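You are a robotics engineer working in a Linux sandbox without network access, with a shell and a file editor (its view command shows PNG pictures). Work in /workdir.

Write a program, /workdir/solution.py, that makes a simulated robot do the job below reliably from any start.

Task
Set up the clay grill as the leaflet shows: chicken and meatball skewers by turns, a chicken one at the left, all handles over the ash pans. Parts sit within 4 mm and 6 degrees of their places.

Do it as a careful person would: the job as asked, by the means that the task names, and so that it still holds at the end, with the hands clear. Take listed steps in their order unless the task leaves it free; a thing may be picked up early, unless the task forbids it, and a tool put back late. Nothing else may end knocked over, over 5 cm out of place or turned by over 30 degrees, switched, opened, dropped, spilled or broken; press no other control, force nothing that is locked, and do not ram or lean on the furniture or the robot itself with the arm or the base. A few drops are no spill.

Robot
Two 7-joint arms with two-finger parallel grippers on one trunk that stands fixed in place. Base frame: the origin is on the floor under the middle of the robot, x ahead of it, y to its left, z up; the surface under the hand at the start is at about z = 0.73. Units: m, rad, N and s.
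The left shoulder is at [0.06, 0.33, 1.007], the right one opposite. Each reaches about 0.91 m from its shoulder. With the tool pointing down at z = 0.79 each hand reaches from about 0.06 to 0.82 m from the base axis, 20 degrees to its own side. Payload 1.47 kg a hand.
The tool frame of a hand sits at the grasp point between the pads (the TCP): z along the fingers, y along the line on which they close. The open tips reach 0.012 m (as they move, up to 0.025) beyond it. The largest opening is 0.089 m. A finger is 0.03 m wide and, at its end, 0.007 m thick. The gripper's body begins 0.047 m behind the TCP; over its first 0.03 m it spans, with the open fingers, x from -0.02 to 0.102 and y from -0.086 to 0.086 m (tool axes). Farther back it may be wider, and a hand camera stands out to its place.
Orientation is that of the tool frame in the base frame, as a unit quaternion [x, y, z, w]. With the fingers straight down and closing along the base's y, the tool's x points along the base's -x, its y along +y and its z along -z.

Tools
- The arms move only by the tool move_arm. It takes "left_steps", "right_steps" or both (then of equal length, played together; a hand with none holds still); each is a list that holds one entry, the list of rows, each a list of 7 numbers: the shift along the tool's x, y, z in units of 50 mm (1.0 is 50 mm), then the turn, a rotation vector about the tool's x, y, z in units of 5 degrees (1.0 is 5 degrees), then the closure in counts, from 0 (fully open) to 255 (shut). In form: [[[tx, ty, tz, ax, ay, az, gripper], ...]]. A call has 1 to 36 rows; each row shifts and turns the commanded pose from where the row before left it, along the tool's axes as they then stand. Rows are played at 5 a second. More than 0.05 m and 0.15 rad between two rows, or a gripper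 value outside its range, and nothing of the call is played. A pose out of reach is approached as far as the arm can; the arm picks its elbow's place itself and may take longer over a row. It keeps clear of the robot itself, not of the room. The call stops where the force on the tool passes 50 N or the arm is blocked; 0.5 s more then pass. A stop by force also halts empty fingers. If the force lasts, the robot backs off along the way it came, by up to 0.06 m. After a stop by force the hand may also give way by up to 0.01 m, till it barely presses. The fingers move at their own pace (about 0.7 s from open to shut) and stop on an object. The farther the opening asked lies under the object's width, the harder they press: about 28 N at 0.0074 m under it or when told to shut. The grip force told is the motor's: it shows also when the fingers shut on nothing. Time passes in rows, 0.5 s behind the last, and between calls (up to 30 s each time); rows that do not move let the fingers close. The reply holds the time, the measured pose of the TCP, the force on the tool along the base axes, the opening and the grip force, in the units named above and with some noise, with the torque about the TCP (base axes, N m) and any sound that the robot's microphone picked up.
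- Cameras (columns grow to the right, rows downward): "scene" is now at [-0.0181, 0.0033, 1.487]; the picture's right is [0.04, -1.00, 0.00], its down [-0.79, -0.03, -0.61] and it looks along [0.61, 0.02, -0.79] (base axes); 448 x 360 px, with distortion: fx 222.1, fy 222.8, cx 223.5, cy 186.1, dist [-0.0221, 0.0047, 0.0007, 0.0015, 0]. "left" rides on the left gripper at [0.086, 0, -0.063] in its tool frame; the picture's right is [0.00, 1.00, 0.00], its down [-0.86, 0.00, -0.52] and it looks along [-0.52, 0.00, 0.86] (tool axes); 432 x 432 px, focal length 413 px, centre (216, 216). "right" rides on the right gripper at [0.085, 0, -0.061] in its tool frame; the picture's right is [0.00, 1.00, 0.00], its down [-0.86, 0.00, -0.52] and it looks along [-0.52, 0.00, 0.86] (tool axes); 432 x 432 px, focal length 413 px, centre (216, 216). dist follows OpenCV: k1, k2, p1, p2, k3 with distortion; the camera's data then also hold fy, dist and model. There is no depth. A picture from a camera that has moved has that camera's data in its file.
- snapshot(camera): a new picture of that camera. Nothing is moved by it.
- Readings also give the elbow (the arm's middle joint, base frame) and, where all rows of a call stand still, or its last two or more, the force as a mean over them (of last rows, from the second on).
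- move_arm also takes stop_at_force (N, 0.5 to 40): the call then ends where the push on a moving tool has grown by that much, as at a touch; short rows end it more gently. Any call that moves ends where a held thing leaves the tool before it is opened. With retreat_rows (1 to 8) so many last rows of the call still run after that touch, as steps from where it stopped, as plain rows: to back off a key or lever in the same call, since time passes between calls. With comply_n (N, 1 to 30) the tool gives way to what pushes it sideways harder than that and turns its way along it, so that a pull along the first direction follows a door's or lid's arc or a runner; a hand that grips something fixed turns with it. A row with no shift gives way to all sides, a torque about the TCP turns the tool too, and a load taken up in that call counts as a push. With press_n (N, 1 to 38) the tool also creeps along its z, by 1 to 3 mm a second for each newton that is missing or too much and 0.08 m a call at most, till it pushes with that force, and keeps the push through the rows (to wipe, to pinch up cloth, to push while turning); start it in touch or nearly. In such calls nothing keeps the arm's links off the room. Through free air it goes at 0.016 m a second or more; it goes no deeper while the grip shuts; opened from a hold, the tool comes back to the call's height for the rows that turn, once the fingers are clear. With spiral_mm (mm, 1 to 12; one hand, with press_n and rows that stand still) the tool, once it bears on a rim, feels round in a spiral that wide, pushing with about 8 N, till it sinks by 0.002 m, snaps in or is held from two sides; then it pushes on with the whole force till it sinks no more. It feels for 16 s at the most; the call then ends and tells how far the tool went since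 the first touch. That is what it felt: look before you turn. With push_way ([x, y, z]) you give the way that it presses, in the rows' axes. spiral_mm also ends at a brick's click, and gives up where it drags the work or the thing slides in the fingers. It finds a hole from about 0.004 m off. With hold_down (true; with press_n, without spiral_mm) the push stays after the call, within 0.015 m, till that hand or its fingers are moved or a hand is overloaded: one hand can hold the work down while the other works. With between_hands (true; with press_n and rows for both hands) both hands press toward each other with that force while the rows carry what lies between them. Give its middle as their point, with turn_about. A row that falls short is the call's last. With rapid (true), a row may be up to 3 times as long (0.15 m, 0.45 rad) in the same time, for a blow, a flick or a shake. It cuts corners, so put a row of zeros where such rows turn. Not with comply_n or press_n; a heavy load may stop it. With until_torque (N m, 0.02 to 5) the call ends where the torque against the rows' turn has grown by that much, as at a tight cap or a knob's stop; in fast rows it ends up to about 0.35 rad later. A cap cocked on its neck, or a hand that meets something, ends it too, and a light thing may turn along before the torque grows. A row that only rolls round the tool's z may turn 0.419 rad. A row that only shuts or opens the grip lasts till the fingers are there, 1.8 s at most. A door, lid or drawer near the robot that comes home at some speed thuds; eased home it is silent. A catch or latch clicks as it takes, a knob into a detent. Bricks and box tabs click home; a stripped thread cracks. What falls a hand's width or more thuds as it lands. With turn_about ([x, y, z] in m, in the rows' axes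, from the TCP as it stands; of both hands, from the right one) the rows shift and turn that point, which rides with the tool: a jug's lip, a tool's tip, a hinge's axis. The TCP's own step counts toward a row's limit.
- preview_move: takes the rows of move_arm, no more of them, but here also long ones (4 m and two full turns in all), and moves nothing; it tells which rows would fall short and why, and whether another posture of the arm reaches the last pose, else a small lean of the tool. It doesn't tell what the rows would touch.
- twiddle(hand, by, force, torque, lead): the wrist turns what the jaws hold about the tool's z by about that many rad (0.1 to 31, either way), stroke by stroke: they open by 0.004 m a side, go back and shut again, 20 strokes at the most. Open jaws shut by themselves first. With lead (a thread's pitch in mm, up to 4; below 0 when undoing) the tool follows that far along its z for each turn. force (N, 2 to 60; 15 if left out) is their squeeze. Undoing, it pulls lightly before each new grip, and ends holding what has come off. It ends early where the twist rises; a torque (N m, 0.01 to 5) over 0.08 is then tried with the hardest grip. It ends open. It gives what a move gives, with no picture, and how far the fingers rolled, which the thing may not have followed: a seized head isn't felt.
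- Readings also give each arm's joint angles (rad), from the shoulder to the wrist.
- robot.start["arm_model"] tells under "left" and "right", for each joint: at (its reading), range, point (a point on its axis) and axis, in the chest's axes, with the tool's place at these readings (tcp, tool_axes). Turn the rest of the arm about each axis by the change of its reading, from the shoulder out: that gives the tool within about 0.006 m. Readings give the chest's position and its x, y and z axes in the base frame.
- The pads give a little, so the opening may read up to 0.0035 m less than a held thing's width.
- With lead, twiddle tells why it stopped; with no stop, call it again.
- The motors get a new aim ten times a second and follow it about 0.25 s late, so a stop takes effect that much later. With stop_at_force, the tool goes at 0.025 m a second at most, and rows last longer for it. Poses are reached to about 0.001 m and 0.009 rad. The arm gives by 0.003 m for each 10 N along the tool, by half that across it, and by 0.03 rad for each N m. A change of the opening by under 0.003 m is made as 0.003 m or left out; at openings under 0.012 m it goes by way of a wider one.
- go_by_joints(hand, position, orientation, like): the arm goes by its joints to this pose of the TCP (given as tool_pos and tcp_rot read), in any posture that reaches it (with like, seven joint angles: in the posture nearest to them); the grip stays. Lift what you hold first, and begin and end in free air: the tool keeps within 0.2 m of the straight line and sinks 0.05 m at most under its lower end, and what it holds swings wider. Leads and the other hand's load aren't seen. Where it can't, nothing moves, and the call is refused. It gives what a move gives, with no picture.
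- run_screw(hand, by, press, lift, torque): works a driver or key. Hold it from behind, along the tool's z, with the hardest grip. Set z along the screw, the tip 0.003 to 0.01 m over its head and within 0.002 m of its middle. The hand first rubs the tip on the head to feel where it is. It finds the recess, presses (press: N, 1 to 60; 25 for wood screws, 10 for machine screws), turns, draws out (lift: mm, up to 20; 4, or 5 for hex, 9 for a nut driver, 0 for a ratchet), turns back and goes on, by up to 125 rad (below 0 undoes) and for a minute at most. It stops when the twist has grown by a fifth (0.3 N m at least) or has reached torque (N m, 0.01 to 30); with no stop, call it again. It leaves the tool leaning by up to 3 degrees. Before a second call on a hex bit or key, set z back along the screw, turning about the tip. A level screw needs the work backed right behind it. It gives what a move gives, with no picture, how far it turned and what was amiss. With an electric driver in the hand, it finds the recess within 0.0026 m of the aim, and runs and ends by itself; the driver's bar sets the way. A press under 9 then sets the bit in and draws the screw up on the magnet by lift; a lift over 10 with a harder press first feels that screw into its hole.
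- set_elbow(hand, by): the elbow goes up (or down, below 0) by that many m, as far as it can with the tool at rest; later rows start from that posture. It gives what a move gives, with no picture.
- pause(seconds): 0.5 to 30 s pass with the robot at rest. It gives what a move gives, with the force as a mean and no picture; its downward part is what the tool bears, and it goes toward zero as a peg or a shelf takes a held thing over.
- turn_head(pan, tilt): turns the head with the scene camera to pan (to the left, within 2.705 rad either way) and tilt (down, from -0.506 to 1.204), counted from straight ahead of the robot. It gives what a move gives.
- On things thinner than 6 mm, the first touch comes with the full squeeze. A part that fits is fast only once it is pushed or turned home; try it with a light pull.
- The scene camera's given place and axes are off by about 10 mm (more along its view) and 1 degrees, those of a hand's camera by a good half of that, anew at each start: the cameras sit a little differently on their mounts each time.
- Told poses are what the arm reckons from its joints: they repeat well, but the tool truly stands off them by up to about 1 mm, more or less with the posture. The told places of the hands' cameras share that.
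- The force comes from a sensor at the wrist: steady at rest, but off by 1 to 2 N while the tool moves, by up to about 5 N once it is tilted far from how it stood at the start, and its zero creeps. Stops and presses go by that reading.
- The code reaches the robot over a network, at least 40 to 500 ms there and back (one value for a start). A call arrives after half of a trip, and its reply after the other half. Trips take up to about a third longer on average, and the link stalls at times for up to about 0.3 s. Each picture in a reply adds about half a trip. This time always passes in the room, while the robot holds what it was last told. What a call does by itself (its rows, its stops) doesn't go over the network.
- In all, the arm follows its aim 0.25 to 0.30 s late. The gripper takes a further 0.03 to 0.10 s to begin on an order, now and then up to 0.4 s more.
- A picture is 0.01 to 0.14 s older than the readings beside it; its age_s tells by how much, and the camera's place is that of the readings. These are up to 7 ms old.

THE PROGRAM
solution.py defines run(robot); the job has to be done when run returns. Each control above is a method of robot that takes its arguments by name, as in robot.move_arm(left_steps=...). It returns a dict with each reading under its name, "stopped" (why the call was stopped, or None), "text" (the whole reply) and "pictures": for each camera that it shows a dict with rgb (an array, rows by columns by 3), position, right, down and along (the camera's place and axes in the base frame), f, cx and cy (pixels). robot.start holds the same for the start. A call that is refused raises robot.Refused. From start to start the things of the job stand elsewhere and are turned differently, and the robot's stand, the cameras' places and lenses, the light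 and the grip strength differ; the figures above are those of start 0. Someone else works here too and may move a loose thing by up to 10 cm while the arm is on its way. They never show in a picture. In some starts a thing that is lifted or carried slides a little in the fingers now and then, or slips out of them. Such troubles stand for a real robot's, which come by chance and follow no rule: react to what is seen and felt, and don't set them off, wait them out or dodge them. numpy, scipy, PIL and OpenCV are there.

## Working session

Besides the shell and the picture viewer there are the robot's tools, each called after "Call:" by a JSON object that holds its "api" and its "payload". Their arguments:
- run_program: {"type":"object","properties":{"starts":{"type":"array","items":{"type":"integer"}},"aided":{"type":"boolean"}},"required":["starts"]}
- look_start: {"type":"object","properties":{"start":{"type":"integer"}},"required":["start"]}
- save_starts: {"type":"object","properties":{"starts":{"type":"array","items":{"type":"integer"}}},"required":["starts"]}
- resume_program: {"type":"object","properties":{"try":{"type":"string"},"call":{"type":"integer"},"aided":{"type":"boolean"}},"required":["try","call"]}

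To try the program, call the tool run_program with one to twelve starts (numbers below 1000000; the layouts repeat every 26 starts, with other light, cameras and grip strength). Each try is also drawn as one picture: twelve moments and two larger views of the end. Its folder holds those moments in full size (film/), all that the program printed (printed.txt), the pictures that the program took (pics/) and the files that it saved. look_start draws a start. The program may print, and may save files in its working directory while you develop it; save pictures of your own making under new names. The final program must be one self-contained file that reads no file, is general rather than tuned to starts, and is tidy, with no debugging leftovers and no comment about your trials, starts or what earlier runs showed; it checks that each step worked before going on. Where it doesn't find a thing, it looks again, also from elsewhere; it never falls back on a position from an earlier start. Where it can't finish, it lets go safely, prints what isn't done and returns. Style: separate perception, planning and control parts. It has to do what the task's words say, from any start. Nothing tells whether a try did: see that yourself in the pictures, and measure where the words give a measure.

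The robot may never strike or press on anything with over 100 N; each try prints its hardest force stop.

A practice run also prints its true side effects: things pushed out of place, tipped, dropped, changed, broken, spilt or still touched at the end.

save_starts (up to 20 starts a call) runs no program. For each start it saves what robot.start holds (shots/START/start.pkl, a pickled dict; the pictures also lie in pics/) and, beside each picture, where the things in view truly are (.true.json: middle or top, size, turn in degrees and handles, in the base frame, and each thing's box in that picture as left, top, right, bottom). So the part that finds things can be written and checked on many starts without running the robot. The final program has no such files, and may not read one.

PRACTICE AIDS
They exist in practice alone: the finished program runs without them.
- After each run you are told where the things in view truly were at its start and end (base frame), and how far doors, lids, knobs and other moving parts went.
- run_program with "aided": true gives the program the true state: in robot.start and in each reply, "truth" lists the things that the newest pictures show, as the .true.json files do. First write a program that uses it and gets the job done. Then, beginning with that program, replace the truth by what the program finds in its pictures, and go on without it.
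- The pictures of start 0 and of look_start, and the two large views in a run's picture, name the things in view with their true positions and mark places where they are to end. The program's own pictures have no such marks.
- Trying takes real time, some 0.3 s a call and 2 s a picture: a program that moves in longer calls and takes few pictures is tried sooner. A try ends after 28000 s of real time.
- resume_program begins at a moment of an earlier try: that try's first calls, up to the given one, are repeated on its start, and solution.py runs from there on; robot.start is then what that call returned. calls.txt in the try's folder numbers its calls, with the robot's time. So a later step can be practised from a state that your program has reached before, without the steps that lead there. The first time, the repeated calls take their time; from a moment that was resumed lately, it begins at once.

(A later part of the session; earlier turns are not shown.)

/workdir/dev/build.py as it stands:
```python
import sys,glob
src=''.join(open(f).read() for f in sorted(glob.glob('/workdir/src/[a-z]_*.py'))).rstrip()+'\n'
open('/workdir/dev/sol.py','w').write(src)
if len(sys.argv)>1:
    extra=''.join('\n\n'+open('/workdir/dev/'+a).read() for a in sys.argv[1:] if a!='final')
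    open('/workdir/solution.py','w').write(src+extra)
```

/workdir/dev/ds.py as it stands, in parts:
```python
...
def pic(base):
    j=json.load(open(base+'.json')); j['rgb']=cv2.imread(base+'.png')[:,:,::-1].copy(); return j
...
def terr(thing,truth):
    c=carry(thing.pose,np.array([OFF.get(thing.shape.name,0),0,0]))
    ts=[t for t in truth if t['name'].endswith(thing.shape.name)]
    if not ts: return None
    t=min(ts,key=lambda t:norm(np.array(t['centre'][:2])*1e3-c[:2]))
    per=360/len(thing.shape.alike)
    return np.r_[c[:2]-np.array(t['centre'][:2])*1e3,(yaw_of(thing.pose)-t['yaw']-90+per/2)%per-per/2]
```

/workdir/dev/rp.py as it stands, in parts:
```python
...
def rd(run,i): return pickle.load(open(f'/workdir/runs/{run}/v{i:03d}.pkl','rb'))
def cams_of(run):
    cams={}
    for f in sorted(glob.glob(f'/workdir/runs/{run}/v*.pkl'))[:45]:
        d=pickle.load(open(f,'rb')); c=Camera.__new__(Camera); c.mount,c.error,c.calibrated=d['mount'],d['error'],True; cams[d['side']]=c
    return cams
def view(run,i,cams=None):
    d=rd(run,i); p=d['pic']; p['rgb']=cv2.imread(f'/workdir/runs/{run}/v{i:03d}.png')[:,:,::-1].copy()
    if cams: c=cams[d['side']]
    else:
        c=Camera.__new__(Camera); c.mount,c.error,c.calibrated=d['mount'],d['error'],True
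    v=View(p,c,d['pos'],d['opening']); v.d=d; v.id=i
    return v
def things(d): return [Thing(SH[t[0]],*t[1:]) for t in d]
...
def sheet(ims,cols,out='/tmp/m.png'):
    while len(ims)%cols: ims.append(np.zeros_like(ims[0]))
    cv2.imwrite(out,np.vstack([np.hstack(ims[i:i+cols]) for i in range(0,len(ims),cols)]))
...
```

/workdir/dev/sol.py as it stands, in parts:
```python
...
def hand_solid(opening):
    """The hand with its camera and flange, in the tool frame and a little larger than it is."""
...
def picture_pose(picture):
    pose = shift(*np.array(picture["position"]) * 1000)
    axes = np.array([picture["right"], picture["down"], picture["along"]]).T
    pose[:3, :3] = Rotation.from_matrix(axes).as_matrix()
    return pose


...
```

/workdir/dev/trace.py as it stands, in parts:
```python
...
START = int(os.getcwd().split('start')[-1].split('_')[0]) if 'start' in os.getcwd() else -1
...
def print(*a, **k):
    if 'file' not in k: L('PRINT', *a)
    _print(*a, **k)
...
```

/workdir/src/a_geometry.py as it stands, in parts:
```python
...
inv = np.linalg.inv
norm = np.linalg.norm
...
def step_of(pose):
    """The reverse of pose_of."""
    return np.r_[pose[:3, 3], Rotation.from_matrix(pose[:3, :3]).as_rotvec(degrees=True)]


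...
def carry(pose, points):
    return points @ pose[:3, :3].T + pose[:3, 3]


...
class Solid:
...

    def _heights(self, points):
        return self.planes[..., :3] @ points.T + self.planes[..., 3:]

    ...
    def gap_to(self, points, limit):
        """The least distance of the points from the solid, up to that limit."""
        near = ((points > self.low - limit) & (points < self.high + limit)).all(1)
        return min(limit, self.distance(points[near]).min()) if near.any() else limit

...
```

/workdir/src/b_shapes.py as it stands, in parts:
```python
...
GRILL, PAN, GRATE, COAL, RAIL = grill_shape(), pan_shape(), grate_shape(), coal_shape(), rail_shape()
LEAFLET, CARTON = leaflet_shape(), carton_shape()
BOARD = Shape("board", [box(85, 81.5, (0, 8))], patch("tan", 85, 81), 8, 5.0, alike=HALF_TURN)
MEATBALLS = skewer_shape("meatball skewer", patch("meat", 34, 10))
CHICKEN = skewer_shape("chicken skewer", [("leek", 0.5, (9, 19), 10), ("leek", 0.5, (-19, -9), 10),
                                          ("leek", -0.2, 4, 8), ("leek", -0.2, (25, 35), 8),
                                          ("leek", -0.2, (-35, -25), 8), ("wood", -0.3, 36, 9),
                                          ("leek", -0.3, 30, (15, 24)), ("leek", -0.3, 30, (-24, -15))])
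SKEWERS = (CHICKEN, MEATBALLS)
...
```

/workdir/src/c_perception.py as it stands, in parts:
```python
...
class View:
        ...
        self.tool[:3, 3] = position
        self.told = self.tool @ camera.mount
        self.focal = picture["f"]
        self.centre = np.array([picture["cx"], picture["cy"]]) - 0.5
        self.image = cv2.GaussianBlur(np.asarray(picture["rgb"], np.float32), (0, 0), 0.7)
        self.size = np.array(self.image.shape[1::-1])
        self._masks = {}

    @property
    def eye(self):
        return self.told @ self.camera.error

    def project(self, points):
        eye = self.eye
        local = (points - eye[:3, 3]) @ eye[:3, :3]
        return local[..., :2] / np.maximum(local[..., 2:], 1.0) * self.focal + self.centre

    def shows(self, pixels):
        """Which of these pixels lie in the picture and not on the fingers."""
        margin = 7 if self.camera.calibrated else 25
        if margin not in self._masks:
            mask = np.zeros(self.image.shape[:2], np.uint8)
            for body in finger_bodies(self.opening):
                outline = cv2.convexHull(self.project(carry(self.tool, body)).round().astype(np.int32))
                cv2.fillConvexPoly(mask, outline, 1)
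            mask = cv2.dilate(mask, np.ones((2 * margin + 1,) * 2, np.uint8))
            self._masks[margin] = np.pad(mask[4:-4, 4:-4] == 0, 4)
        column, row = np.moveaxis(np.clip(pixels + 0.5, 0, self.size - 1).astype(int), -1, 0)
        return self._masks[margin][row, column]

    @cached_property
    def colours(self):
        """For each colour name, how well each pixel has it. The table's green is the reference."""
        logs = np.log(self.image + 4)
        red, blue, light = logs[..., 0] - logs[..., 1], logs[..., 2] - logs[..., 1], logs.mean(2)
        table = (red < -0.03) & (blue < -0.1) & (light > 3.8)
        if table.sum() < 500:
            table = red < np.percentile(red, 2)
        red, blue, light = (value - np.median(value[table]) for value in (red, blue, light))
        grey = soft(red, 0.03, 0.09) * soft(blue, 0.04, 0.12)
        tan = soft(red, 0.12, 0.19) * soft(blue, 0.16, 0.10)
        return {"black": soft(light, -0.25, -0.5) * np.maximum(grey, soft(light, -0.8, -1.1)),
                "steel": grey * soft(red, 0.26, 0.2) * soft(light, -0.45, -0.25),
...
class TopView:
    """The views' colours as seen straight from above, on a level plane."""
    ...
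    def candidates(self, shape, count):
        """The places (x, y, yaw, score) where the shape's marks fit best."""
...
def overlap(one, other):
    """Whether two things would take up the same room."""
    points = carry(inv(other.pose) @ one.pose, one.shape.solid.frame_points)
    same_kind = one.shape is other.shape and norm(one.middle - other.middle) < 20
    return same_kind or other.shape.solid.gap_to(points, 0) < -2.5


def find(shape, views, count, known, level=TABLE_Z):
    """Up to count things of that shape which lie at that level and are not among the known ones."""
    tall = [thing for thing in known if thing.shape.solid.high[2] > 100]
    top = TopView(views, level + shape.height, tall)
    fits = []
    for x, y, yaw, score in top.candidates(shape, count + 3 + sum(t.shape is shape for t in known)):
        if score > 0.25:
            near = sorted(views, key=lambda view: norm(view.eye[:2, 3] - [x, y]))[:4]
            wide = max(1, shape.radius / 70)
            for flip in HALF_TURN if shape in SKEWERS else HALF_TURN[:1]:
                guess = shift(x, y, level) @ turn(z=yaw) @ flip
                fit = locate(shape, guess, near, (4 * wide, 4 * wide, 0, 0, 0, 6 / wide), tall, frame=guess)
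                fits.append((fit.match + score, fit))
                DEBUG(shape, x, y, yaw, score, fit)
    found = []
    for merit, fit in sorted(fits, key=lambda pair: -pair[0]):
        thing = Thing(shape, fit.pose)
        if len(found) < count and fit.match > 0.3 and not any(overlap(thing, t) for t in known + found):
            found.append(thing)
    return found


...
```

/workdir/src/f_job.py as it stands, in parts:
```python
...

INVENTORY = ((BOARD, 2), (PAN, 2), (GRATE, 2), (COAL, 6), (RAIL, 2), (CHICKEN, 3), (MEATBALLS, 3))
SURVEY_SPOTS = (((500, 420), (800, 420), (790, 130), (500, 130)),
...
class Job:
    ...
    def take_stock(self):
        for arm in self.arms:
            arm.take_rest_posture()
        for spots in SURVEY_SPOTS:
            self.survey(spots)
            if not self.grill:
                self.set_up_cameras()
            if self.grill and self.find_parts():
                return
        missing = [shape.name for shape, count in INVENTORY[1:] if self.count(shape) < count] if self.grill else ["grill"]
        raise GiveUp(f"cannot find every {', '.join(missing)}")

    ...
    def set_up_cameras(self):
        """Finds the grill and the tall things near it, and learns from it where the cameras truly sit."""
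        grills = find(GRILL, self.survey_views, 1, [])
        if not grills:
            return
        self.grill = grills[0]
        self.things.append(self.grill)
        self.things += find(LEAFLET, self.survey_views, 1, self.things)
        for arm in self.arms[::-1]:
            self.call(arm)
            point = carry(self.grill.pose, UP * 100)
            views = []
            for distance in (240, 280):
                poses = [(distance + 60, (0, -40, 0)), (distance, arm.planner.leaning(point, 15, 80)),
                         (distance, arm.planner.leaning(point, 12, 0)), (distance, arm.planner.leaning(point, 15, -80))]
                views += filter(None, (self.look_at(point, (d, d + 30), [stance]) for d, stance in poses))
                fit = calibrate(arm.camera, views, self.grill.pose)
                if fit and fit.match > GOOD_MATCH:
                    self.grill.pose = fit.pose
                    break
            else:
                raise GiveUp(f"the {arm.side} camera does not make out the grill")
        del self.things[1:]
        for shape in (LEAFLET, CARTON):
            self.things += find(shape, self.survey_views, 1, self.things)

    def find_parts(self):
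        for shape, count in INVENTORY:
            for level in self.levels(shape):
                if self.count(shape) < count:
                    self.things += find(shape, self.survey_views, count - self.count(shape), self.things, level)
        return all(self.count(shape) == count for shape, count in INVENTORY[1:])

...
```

```bash
cd /workdir && python3 - <<'EOF'
import re
p='src/c_perception.py'; s=open(p).read()
s=s.replace('''    points = carry(inv(other.pose) @ one.pose, one.shape.solid.frame_points)
    same_kind = one.shape is other.shape and norm(one.middle - other.middle) < 20
    return same_kind or other.shape.solid.gap_to(points, 0) < -2.5
''','''    points = carry(inv(other.pose) @ one.pose, one.shape.solid.inner_points)
    same_kind = one.shape is other.shape and norm(one.middle - other.middle) < 20
    return same_kind or other.shape.solid.gap_to(points, 0) < -1.5
''')
s=s.replace('''    tall = [thing for thing in known if thing.shape.solid.high[2] > 100]
    top = TopView(views, level + shape.height, tall)
    fits = []
    for x, y, yaw, score in top.candidates(shape, count + 3 + sum(t.shape is shape for t in known)):
''','''    higher = [thing for thing in known if thing.top > level + 2]
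    tall = [thing for thing in higher if thing.top > level + 40]
    top = TopView(views, level + shape.height, higher)
    fits = []
    for x, y, yaw, score in top.candidates(shape, count + 3):
''')
open(p,'w').write(s)
p='src/a_geometry.py'; s=open(p).read()
s=s.replace('''    def _heights(self''','''    @cached_property
    def inner_points(self):
        return np.vstack([body.mean(0) + share * (body - body.mean(0)) for body in self.bodies for share in (0, 0.4, 0.8)])

    def _heights(self''')
open(p,'w').write(s)
p='src/b_shapes.py'; s=open(p).read()
s=s.rstrip()+'''

    @property
    def top(self):
        return carry(self.pose, self.shape.solid.corners)[:, 2].max()


'''
open(p,'w').write(s)
p='src/f_job.py'; s=open(p).read()
s=s.replace('''        for shape in (LEAFLET, CARTON):
            self.things += find(shape, self.survey_views, 1, self.things)
''','')
s=s.replace('''INVENTORY = ((BOARD, 2), (PAN, 2), (GRATE, 2), (COAL, 6), (RAIL, 2), (CHICKEN, 3), (MEATBALLS, 3))''','''FIXTURES = ((LEAFLET, 1), (BOARD, 2), (CARTON, 1))
PARTS = ((PAN, 2), (GRATE, 2), (COAL, 6), (RAIL, 2), (CHICKEN, 3), (MEATBALLS, 3))''')
s=s.replace('INVENTORY[1:]','PARTS').replace('in INVENTORY:','in FIXTURES + PARTS:')
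open(p,'w').write(s)
EOF
cd dev && python3 build.py && cat > t8.py <<'EOF'
from rp import *
import sys
for run in sys.argv[1:]:
    cams=cams_of(run)
    S=[view(run,i,cams) for i in range(1,9)]
    K=things(rd(run,17)['things'])[:1]; truth={}
    for v in S:
        for t in v.d['truth'] or []: truth[tuple(t['centre'])]=t
    t0=time.time()
    for sh,n in FIXTURES+PARTS:
        L=[]
        sol.DEBUG=lambda sh,x,y,yaw,sc,f:L.append(f'{sc:.2f}/{f.match:.2f}')
        F=find(sh,S,n,K,738 if sh in SKEWERS else 730); K+=F
        E=[terr(t,truth.values()) for t in F]
        print(f'  {sh.name[:8]:8s} {len(F)}/{n}',np.abs(E).max(0) if E and E[0] is not None else [step_of(t.pose)[[0,1,5]].round() for t in F],' '.join(L))
    print(time.time()-t0)
EOF
python3 t8.py 008_start0 008_start1; cd ..; python3 dev/mont.py /tmp/m.png 2 1.5 0.8 runs/008_start0/pics/039_scene.png runs/008_start0/pics/127_scene.png
```

```text
  leaflet  1/1 [array([843., 136.,  -2.])] 0.72/0.98 0.68/0.98 0.57/0.98 0.55/0.98
  board    2/2 [array([615., 324.,   0.]), array([ 611., -205.,    5.])] 0.81/0.81 0.74/0.78 0.58/0.57 0.56/0.78 0.54/0.58
  carton   1/1 [array([ 930., -378.,   -6.])] 0.82/0.56 0.77/0.54 0.72/0.62 0.71/0.49
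  ash pan  2/2 [0.97 0.26 0.33] 1.18/0.83 1.16/0.89 0.74/0.68 0.70/0.64 0.65/0.53
  fire gra 2/2 [0.21 1.07 0.39] 0.94/0.84 0.90/0.91 0.54/0.53 0.50/0.52 0.49/0.54
  charcoal 6/6 [1.37 0.72 0.58] 0.86/0.85 0.86/0.96 0.83/0.94 0.81/0.88 0.80/0.96 0.64/0.92 0.37/0.33 0.37/0.32 0.30/0.36
  skewer r 2/2 [0.17 0.53 0.37] 0.94/0.88 0.93/0.91 0.73/0.76 0.73/0.91 0.73/0.88
  chicken  3/3 [1.14 0.66 0.1 ] 0.79/0.69 0.79/0.98 0.65/0.58 0.65/0.89 0.53/0.62 0.53/0.99 0.40/0.55 0.40/0.34 0.37/0.46 0.37/0.55 0.34/0.46 0.34/0.32
  meatball 3/3 [0.65 0.99 0.23] 0.80/0.55 0.80/0.80 0.79/0.53 0.79/0.74 0.78/0.49 0.78/0.91 0.48/0.66 0.48/0.48 0.45/0.62 0.45/0.54 0.43/0.46 0.43/0.59
9.433726787567139
  leaflet  1/1 [array([834.,  78.,   4.])] 0.71/0.74 0.64/0.87 0.60/0.55 0.53/0.87
  board    2/2 [array([619., 326.,   3.]), array([ 626., -222.,    4.])] 0.79/0.83 0.76/0.78 0.57/0.77 0.55/0.56 0.55/0.83
  carton   1/1 [array([ 930., -378.,   -6.])] 0.80/0.60 0.73/0.36 0.72/0.58 0.68/0.48
  ash pan  2/2 [1.4  0.9  0.47] 1.13/0.97 1.10/0.80 0.73/0.70 0.72/0.63 0.64/0.70
  fire gra 2/2 [0.56 0.2  0.35] 0.94/0.94 0.86/0.86 0.52/0.40 0.50/0.26 0.50/0.36
  charcoal 6/6 [0.66 1.59 0.49] 0.86/0.86 0.85/0.88 0.84/0.99 0.84/0.81 0.83/0.96 0.81/0.96 0.40/0.50 0.39/0.29 0.36/0.36
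  skewer r 2/2 [0.37 0.62 0.33] 0.91/0.88 0.91/0.89 0.71/0.74 0.70/0.89 0.70/0.88
  chicken  3/3 [0.24 0.61 0.16] 0.74/0.54 0.74/0.80 0.55/0.53 0.55/0.88 0.54/0.54 0.54/0.99 0.45/0.54 0.45/0.66 0.39/0.61 0.39/0.43 0.39/0.46 0.39/0.42
  meatball 3/3 [1.28 1.01 0.25] 0.82/0.47 0.82/0.66 0.77/0.70 0.77/0.99 0.74/0.44 0.74/0.58 0.44/0.51 0.44/0.28 0.43/0.81 0.43/0.29 0.37/0.57 0.37/0.45
8.613176822662354
```

View /tmp/m.png

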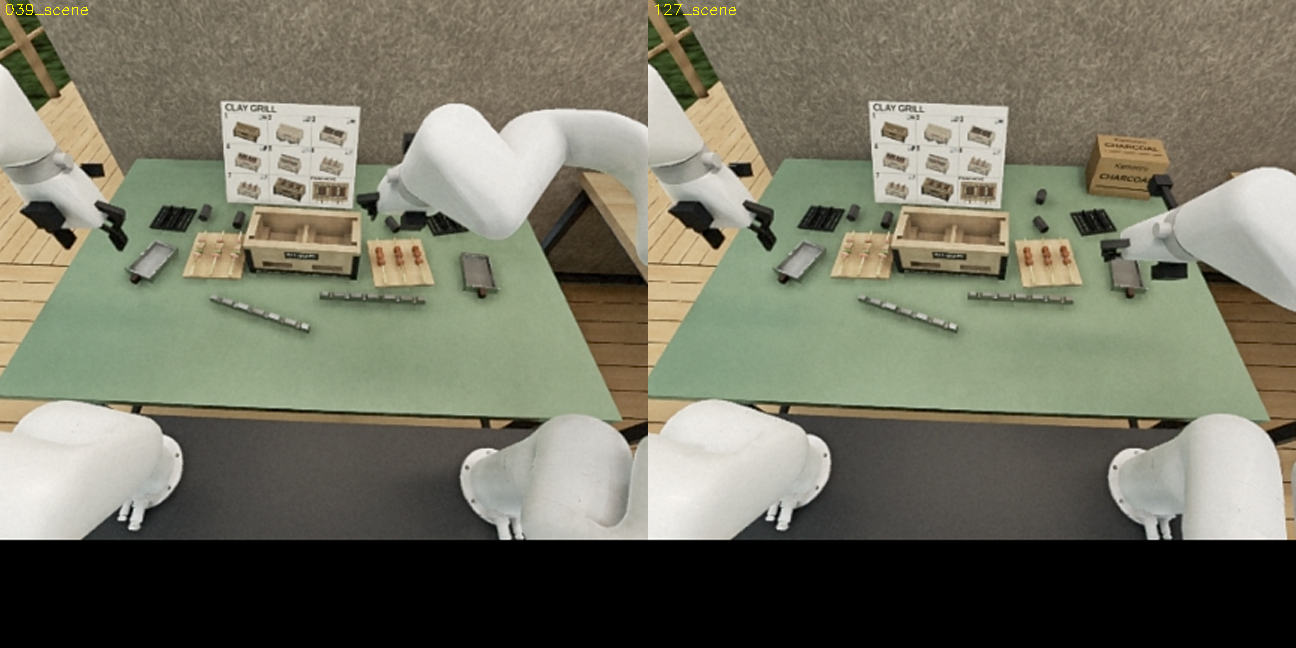

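```bash
cd /workdir/dev && cat > t9.py <<'EOF'
from rp import *
ims=[]
for run,n,i in (('008_start0','127_scene',31),('008_start0','039_scene',8)):
    p=pic(f'/workdir/runs/{run}/pics/{n}'); v=view(run,i); E=picture_pose(p)
    m=cv2.resize(p['rgb'][:,:,::-1],None,fx=5,fy=5,interpolation=cv2.INTER_CUBIC)
    pts=carry(inv(E)@v.tool,hand_solid(89).frame_points)
    px=cv2.projectPoints(pts,np.zeros(3),np.zeros(3),np.array([[p['f'],0,p['cx']],[0,p['fy'],p['cy']],[0,0,1]]),np.array(p['dist']))[0][:,0]
    for q in px: cv2.circle(m,tuple((q*5).astype(int)),1,(0,0,255),-1)
    c=(np.median(px,0)*5).astype(int); ims.append(m[c[1]-280:c[1]+280,c[0]-300:c[0]+300])
sheet(ims,2)
EOF
python3 t9.py; cat > x1.py <<'EOF'
_steps = leaflet_steps
def leaflet_steps(): return [_steps()[i] for i in {0:(0,1,2,3),1:(10,11,12,15)}[START]]
EOF
python3 build.py trace.py x1.py
```

```text
(no output)
```

View /tmp/m.png

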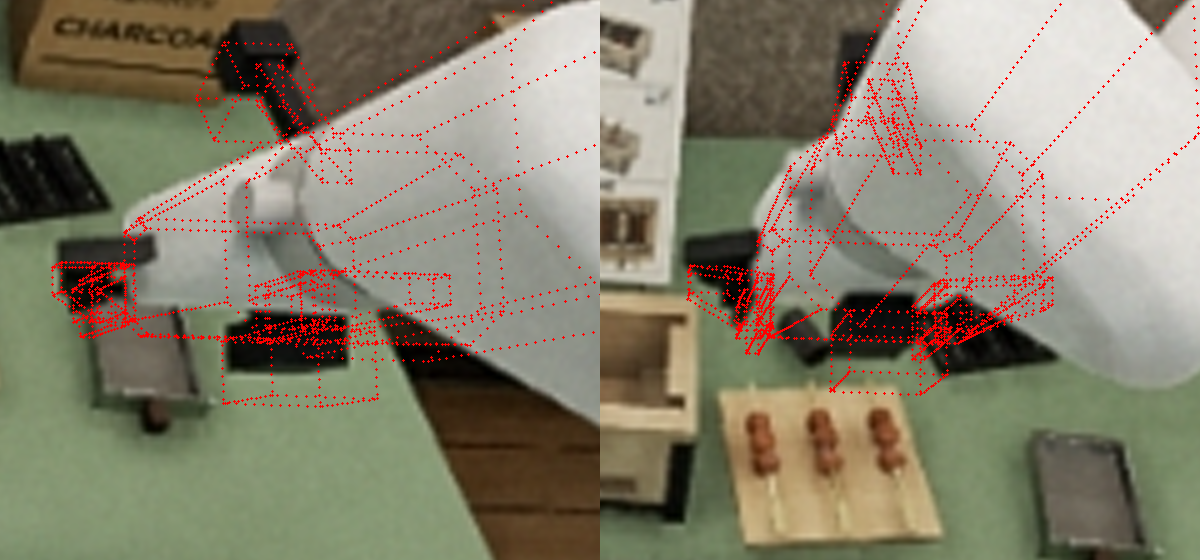

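Call:
{"api": "run_program", "payload": {"starts": [0,1], "aided": true}}

```text
start 0: the program ran to its end; ended at 284 s after 161 calls; force stops 0; side effects: none; picture: runs/009_start0/film.png
truly, at the start (base frame, m): clay grill middle [0.624, 0.066, 0.787], turned -92.0 degrees; ash pan middle [0.572, 0.506, 0.742], turned -111.0 degrees; fire grate middle [0.763, 0.502, 0.74], turned -96.0 degrees; charcoal stick middle [0.754, 0.285, 0.744], turned -94.0 degrees; charcoal stick middle [0.782, 0.4, 0.744], turned -93.0 degrees; skewer rail middle [0.419, 0.172, 0.741], turned -107.0 degrees; ash pan middle [0.568, -0.422, 0.742], turned -95.0 degrees; fire grate middle [0.786, -0.372, 0.74], turned -77.0 degrees; charcoal stick middle [0.754, -0.199, 0.744], turned -63.0 degrees; charcoal stick middle [0.888, -0.212, 0.744], turned -105.0 degrees; skewer rail middle [0.478, -0.121, 0.741], turned -91.0 degrees; chicken skewer middle [0.614, 0.376, 0.748], turned -90.0 degrees; meatball skewer middle [0.605, -0.152, 0.748], turned -85.0 degrees; chicken skewer middle [0.614, 0.322, 0.748], turned -90.0 degrees; meatball skewer middle [0.61, -0.205, 0.748], turned -85.0 degrees; chicken skewer middle [0.614, 0.268, 0.748], turned -90.0 degrees
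truly, at the end (base frame, m): clay grill middle [0.624, 0.066, 0.787], turned -92.0 degrees; ash pan middle [0.601, 0.134, 0.777], turned -92.0 degrees; fire grate middle [0.628, 0.132, 0.8], turned -92.0 degrees; charcoal stick middle [0.76, 0.21, 0.744], turned -108.0 degrees; charcoal stick middle [0.754, 0.285, 0.744], turned -94.0 degrees; charcoal stick middle [0.782, 0.4, 0.744], turned -93.0 degrees; skewer rail middle [0.419, 0.172, 0.741], turned -107.0 degrees; ash pan middle [0.596, 0.0, 0.777], turned -92.0 degrees; fire grate middle [0.622, -0.001, 0.8], turned -92.0 degrees; charcoal stick middle [0.757, -0.062, 0.744], turned -54.0 degrees; charcoal stick middle [0.754, -0.199, 0.744], turned -63.0 degrees; charcoal stick middle [0.888, -0.212, 0.744], turned -105.0 degrees; skewer rail middle [0.478, -0.121, 0.741], turned -91.0 degrees; chicken skewer middle [0.614, 0.376, 0.748], turned -90.0 degrees; meatball skewer middle [0.605, -0.152, 0.748], turned -85.0 degrees; chicken skewer middle [0.614, 0.322, 0.748], turned -90.0 degrees
sim 284s calls 161 views 30 wall 542s

start 1: the program ran to its end; ended at 288 s after 177 calls; force stops 0; side effects: none; picture: runs/009_start1/film.png
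truly, at the start (base frame, m): clay grill middle [0.609, 0.04, 0.787], turned -94.0 degrees; ash pan middle [0.487, 0.495, 0.742], turned -99.0 degrees; fire grate middle [0.768, 0.505, 0.74], turned -67.0 degrees; charcoal stick middle [0.77, 0.313, 0.744], turned -99.0 degrees; charcoal stick middle [0.775, 0.371, 0.744], turned -84.0 degrees; skewer rail middle [0.382, 0.138, 0.741], turned -102.0 degrees; ash pan middle [0.503, -0.394, 0.742], turned -80.0 degrees; fire grate middle [0.808, -0.374, 0.74], turned -68.0 degrees; charcoal stick middle [0.765, -0.084, 0.744], turned -104.0 degrees; charcoal stick middle [0.842, -0.187, 0.744], turned -113.0 degrees; charcoal stick middle [0.767, -0.238, 0.744], turned -95.0 degrees; skewer rail middle [0.47, -0.009, 0.741], turned -99.0 degrees; chicken skewer middle [0.615, 0.379, 0.748], turned -87.0 degrees; meatball skewer middle [0.62, -0.168, 0.748], turned -86.0 degrees; chicken skewer middle [0.617, 0.326, 0.748], turned -87.0 degrees; meatball skewer middle [0.624, -0.222, 0.748], turned -86.0 degrees
truly, at the end (base frame, m): clay grill middle [0.609, 0.04, 0.787], turned -94.0 degrees; ash pan middle [0.487, 0.495, 0.742], turned -99.0 degrees; fire grate middle [0.768, 0.505, 0.74], turned -67.0 degrees; charcoal stick middle [0.755, 0.183, 0.744], turned -86.0 degrees; charcoal stick middle [0.77, 0.313, 0.744], turned -99.0 degrees; charcoal stick middle [0.775, 0.371, 0.744], turned -84.0 degrees; skewer rail middle [0.654, 0.037, 0.846], turned -94.0 degrees; ash pan middle [0.503, -0.394, 0.742], turned -80.0 degrees; fire grate middle [0.808, -0.374, 0.74], turned -68.0 degrees; charcoal stick middle [0.765, -0.084, 0.744], turned -104.0 degrees; charcoal stick middle [0.842, -0.187, 0.744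], turned -113.0 degrees; charcoal stick middle [0.767, -0.238, 0.744], turned -95.0 degrees; skewer rail middle [0.564, 0.042, 0.851], turned -94.0 degrees; chicken skewer middle [0.604, 0.151, 0.851], turned -93.0 degrees; meatball skewer middle [0.62, -0.168, 0.748], turned -86.0 degrees; chicken skewer middle [0.617, 0.326, 0.748], turned -87.0 degrees
skewer rail: the fingers did not get hold of it
chicken skewer: the fingers met something on the way down
sim 288s calls 177 views 33 wall 550s
```

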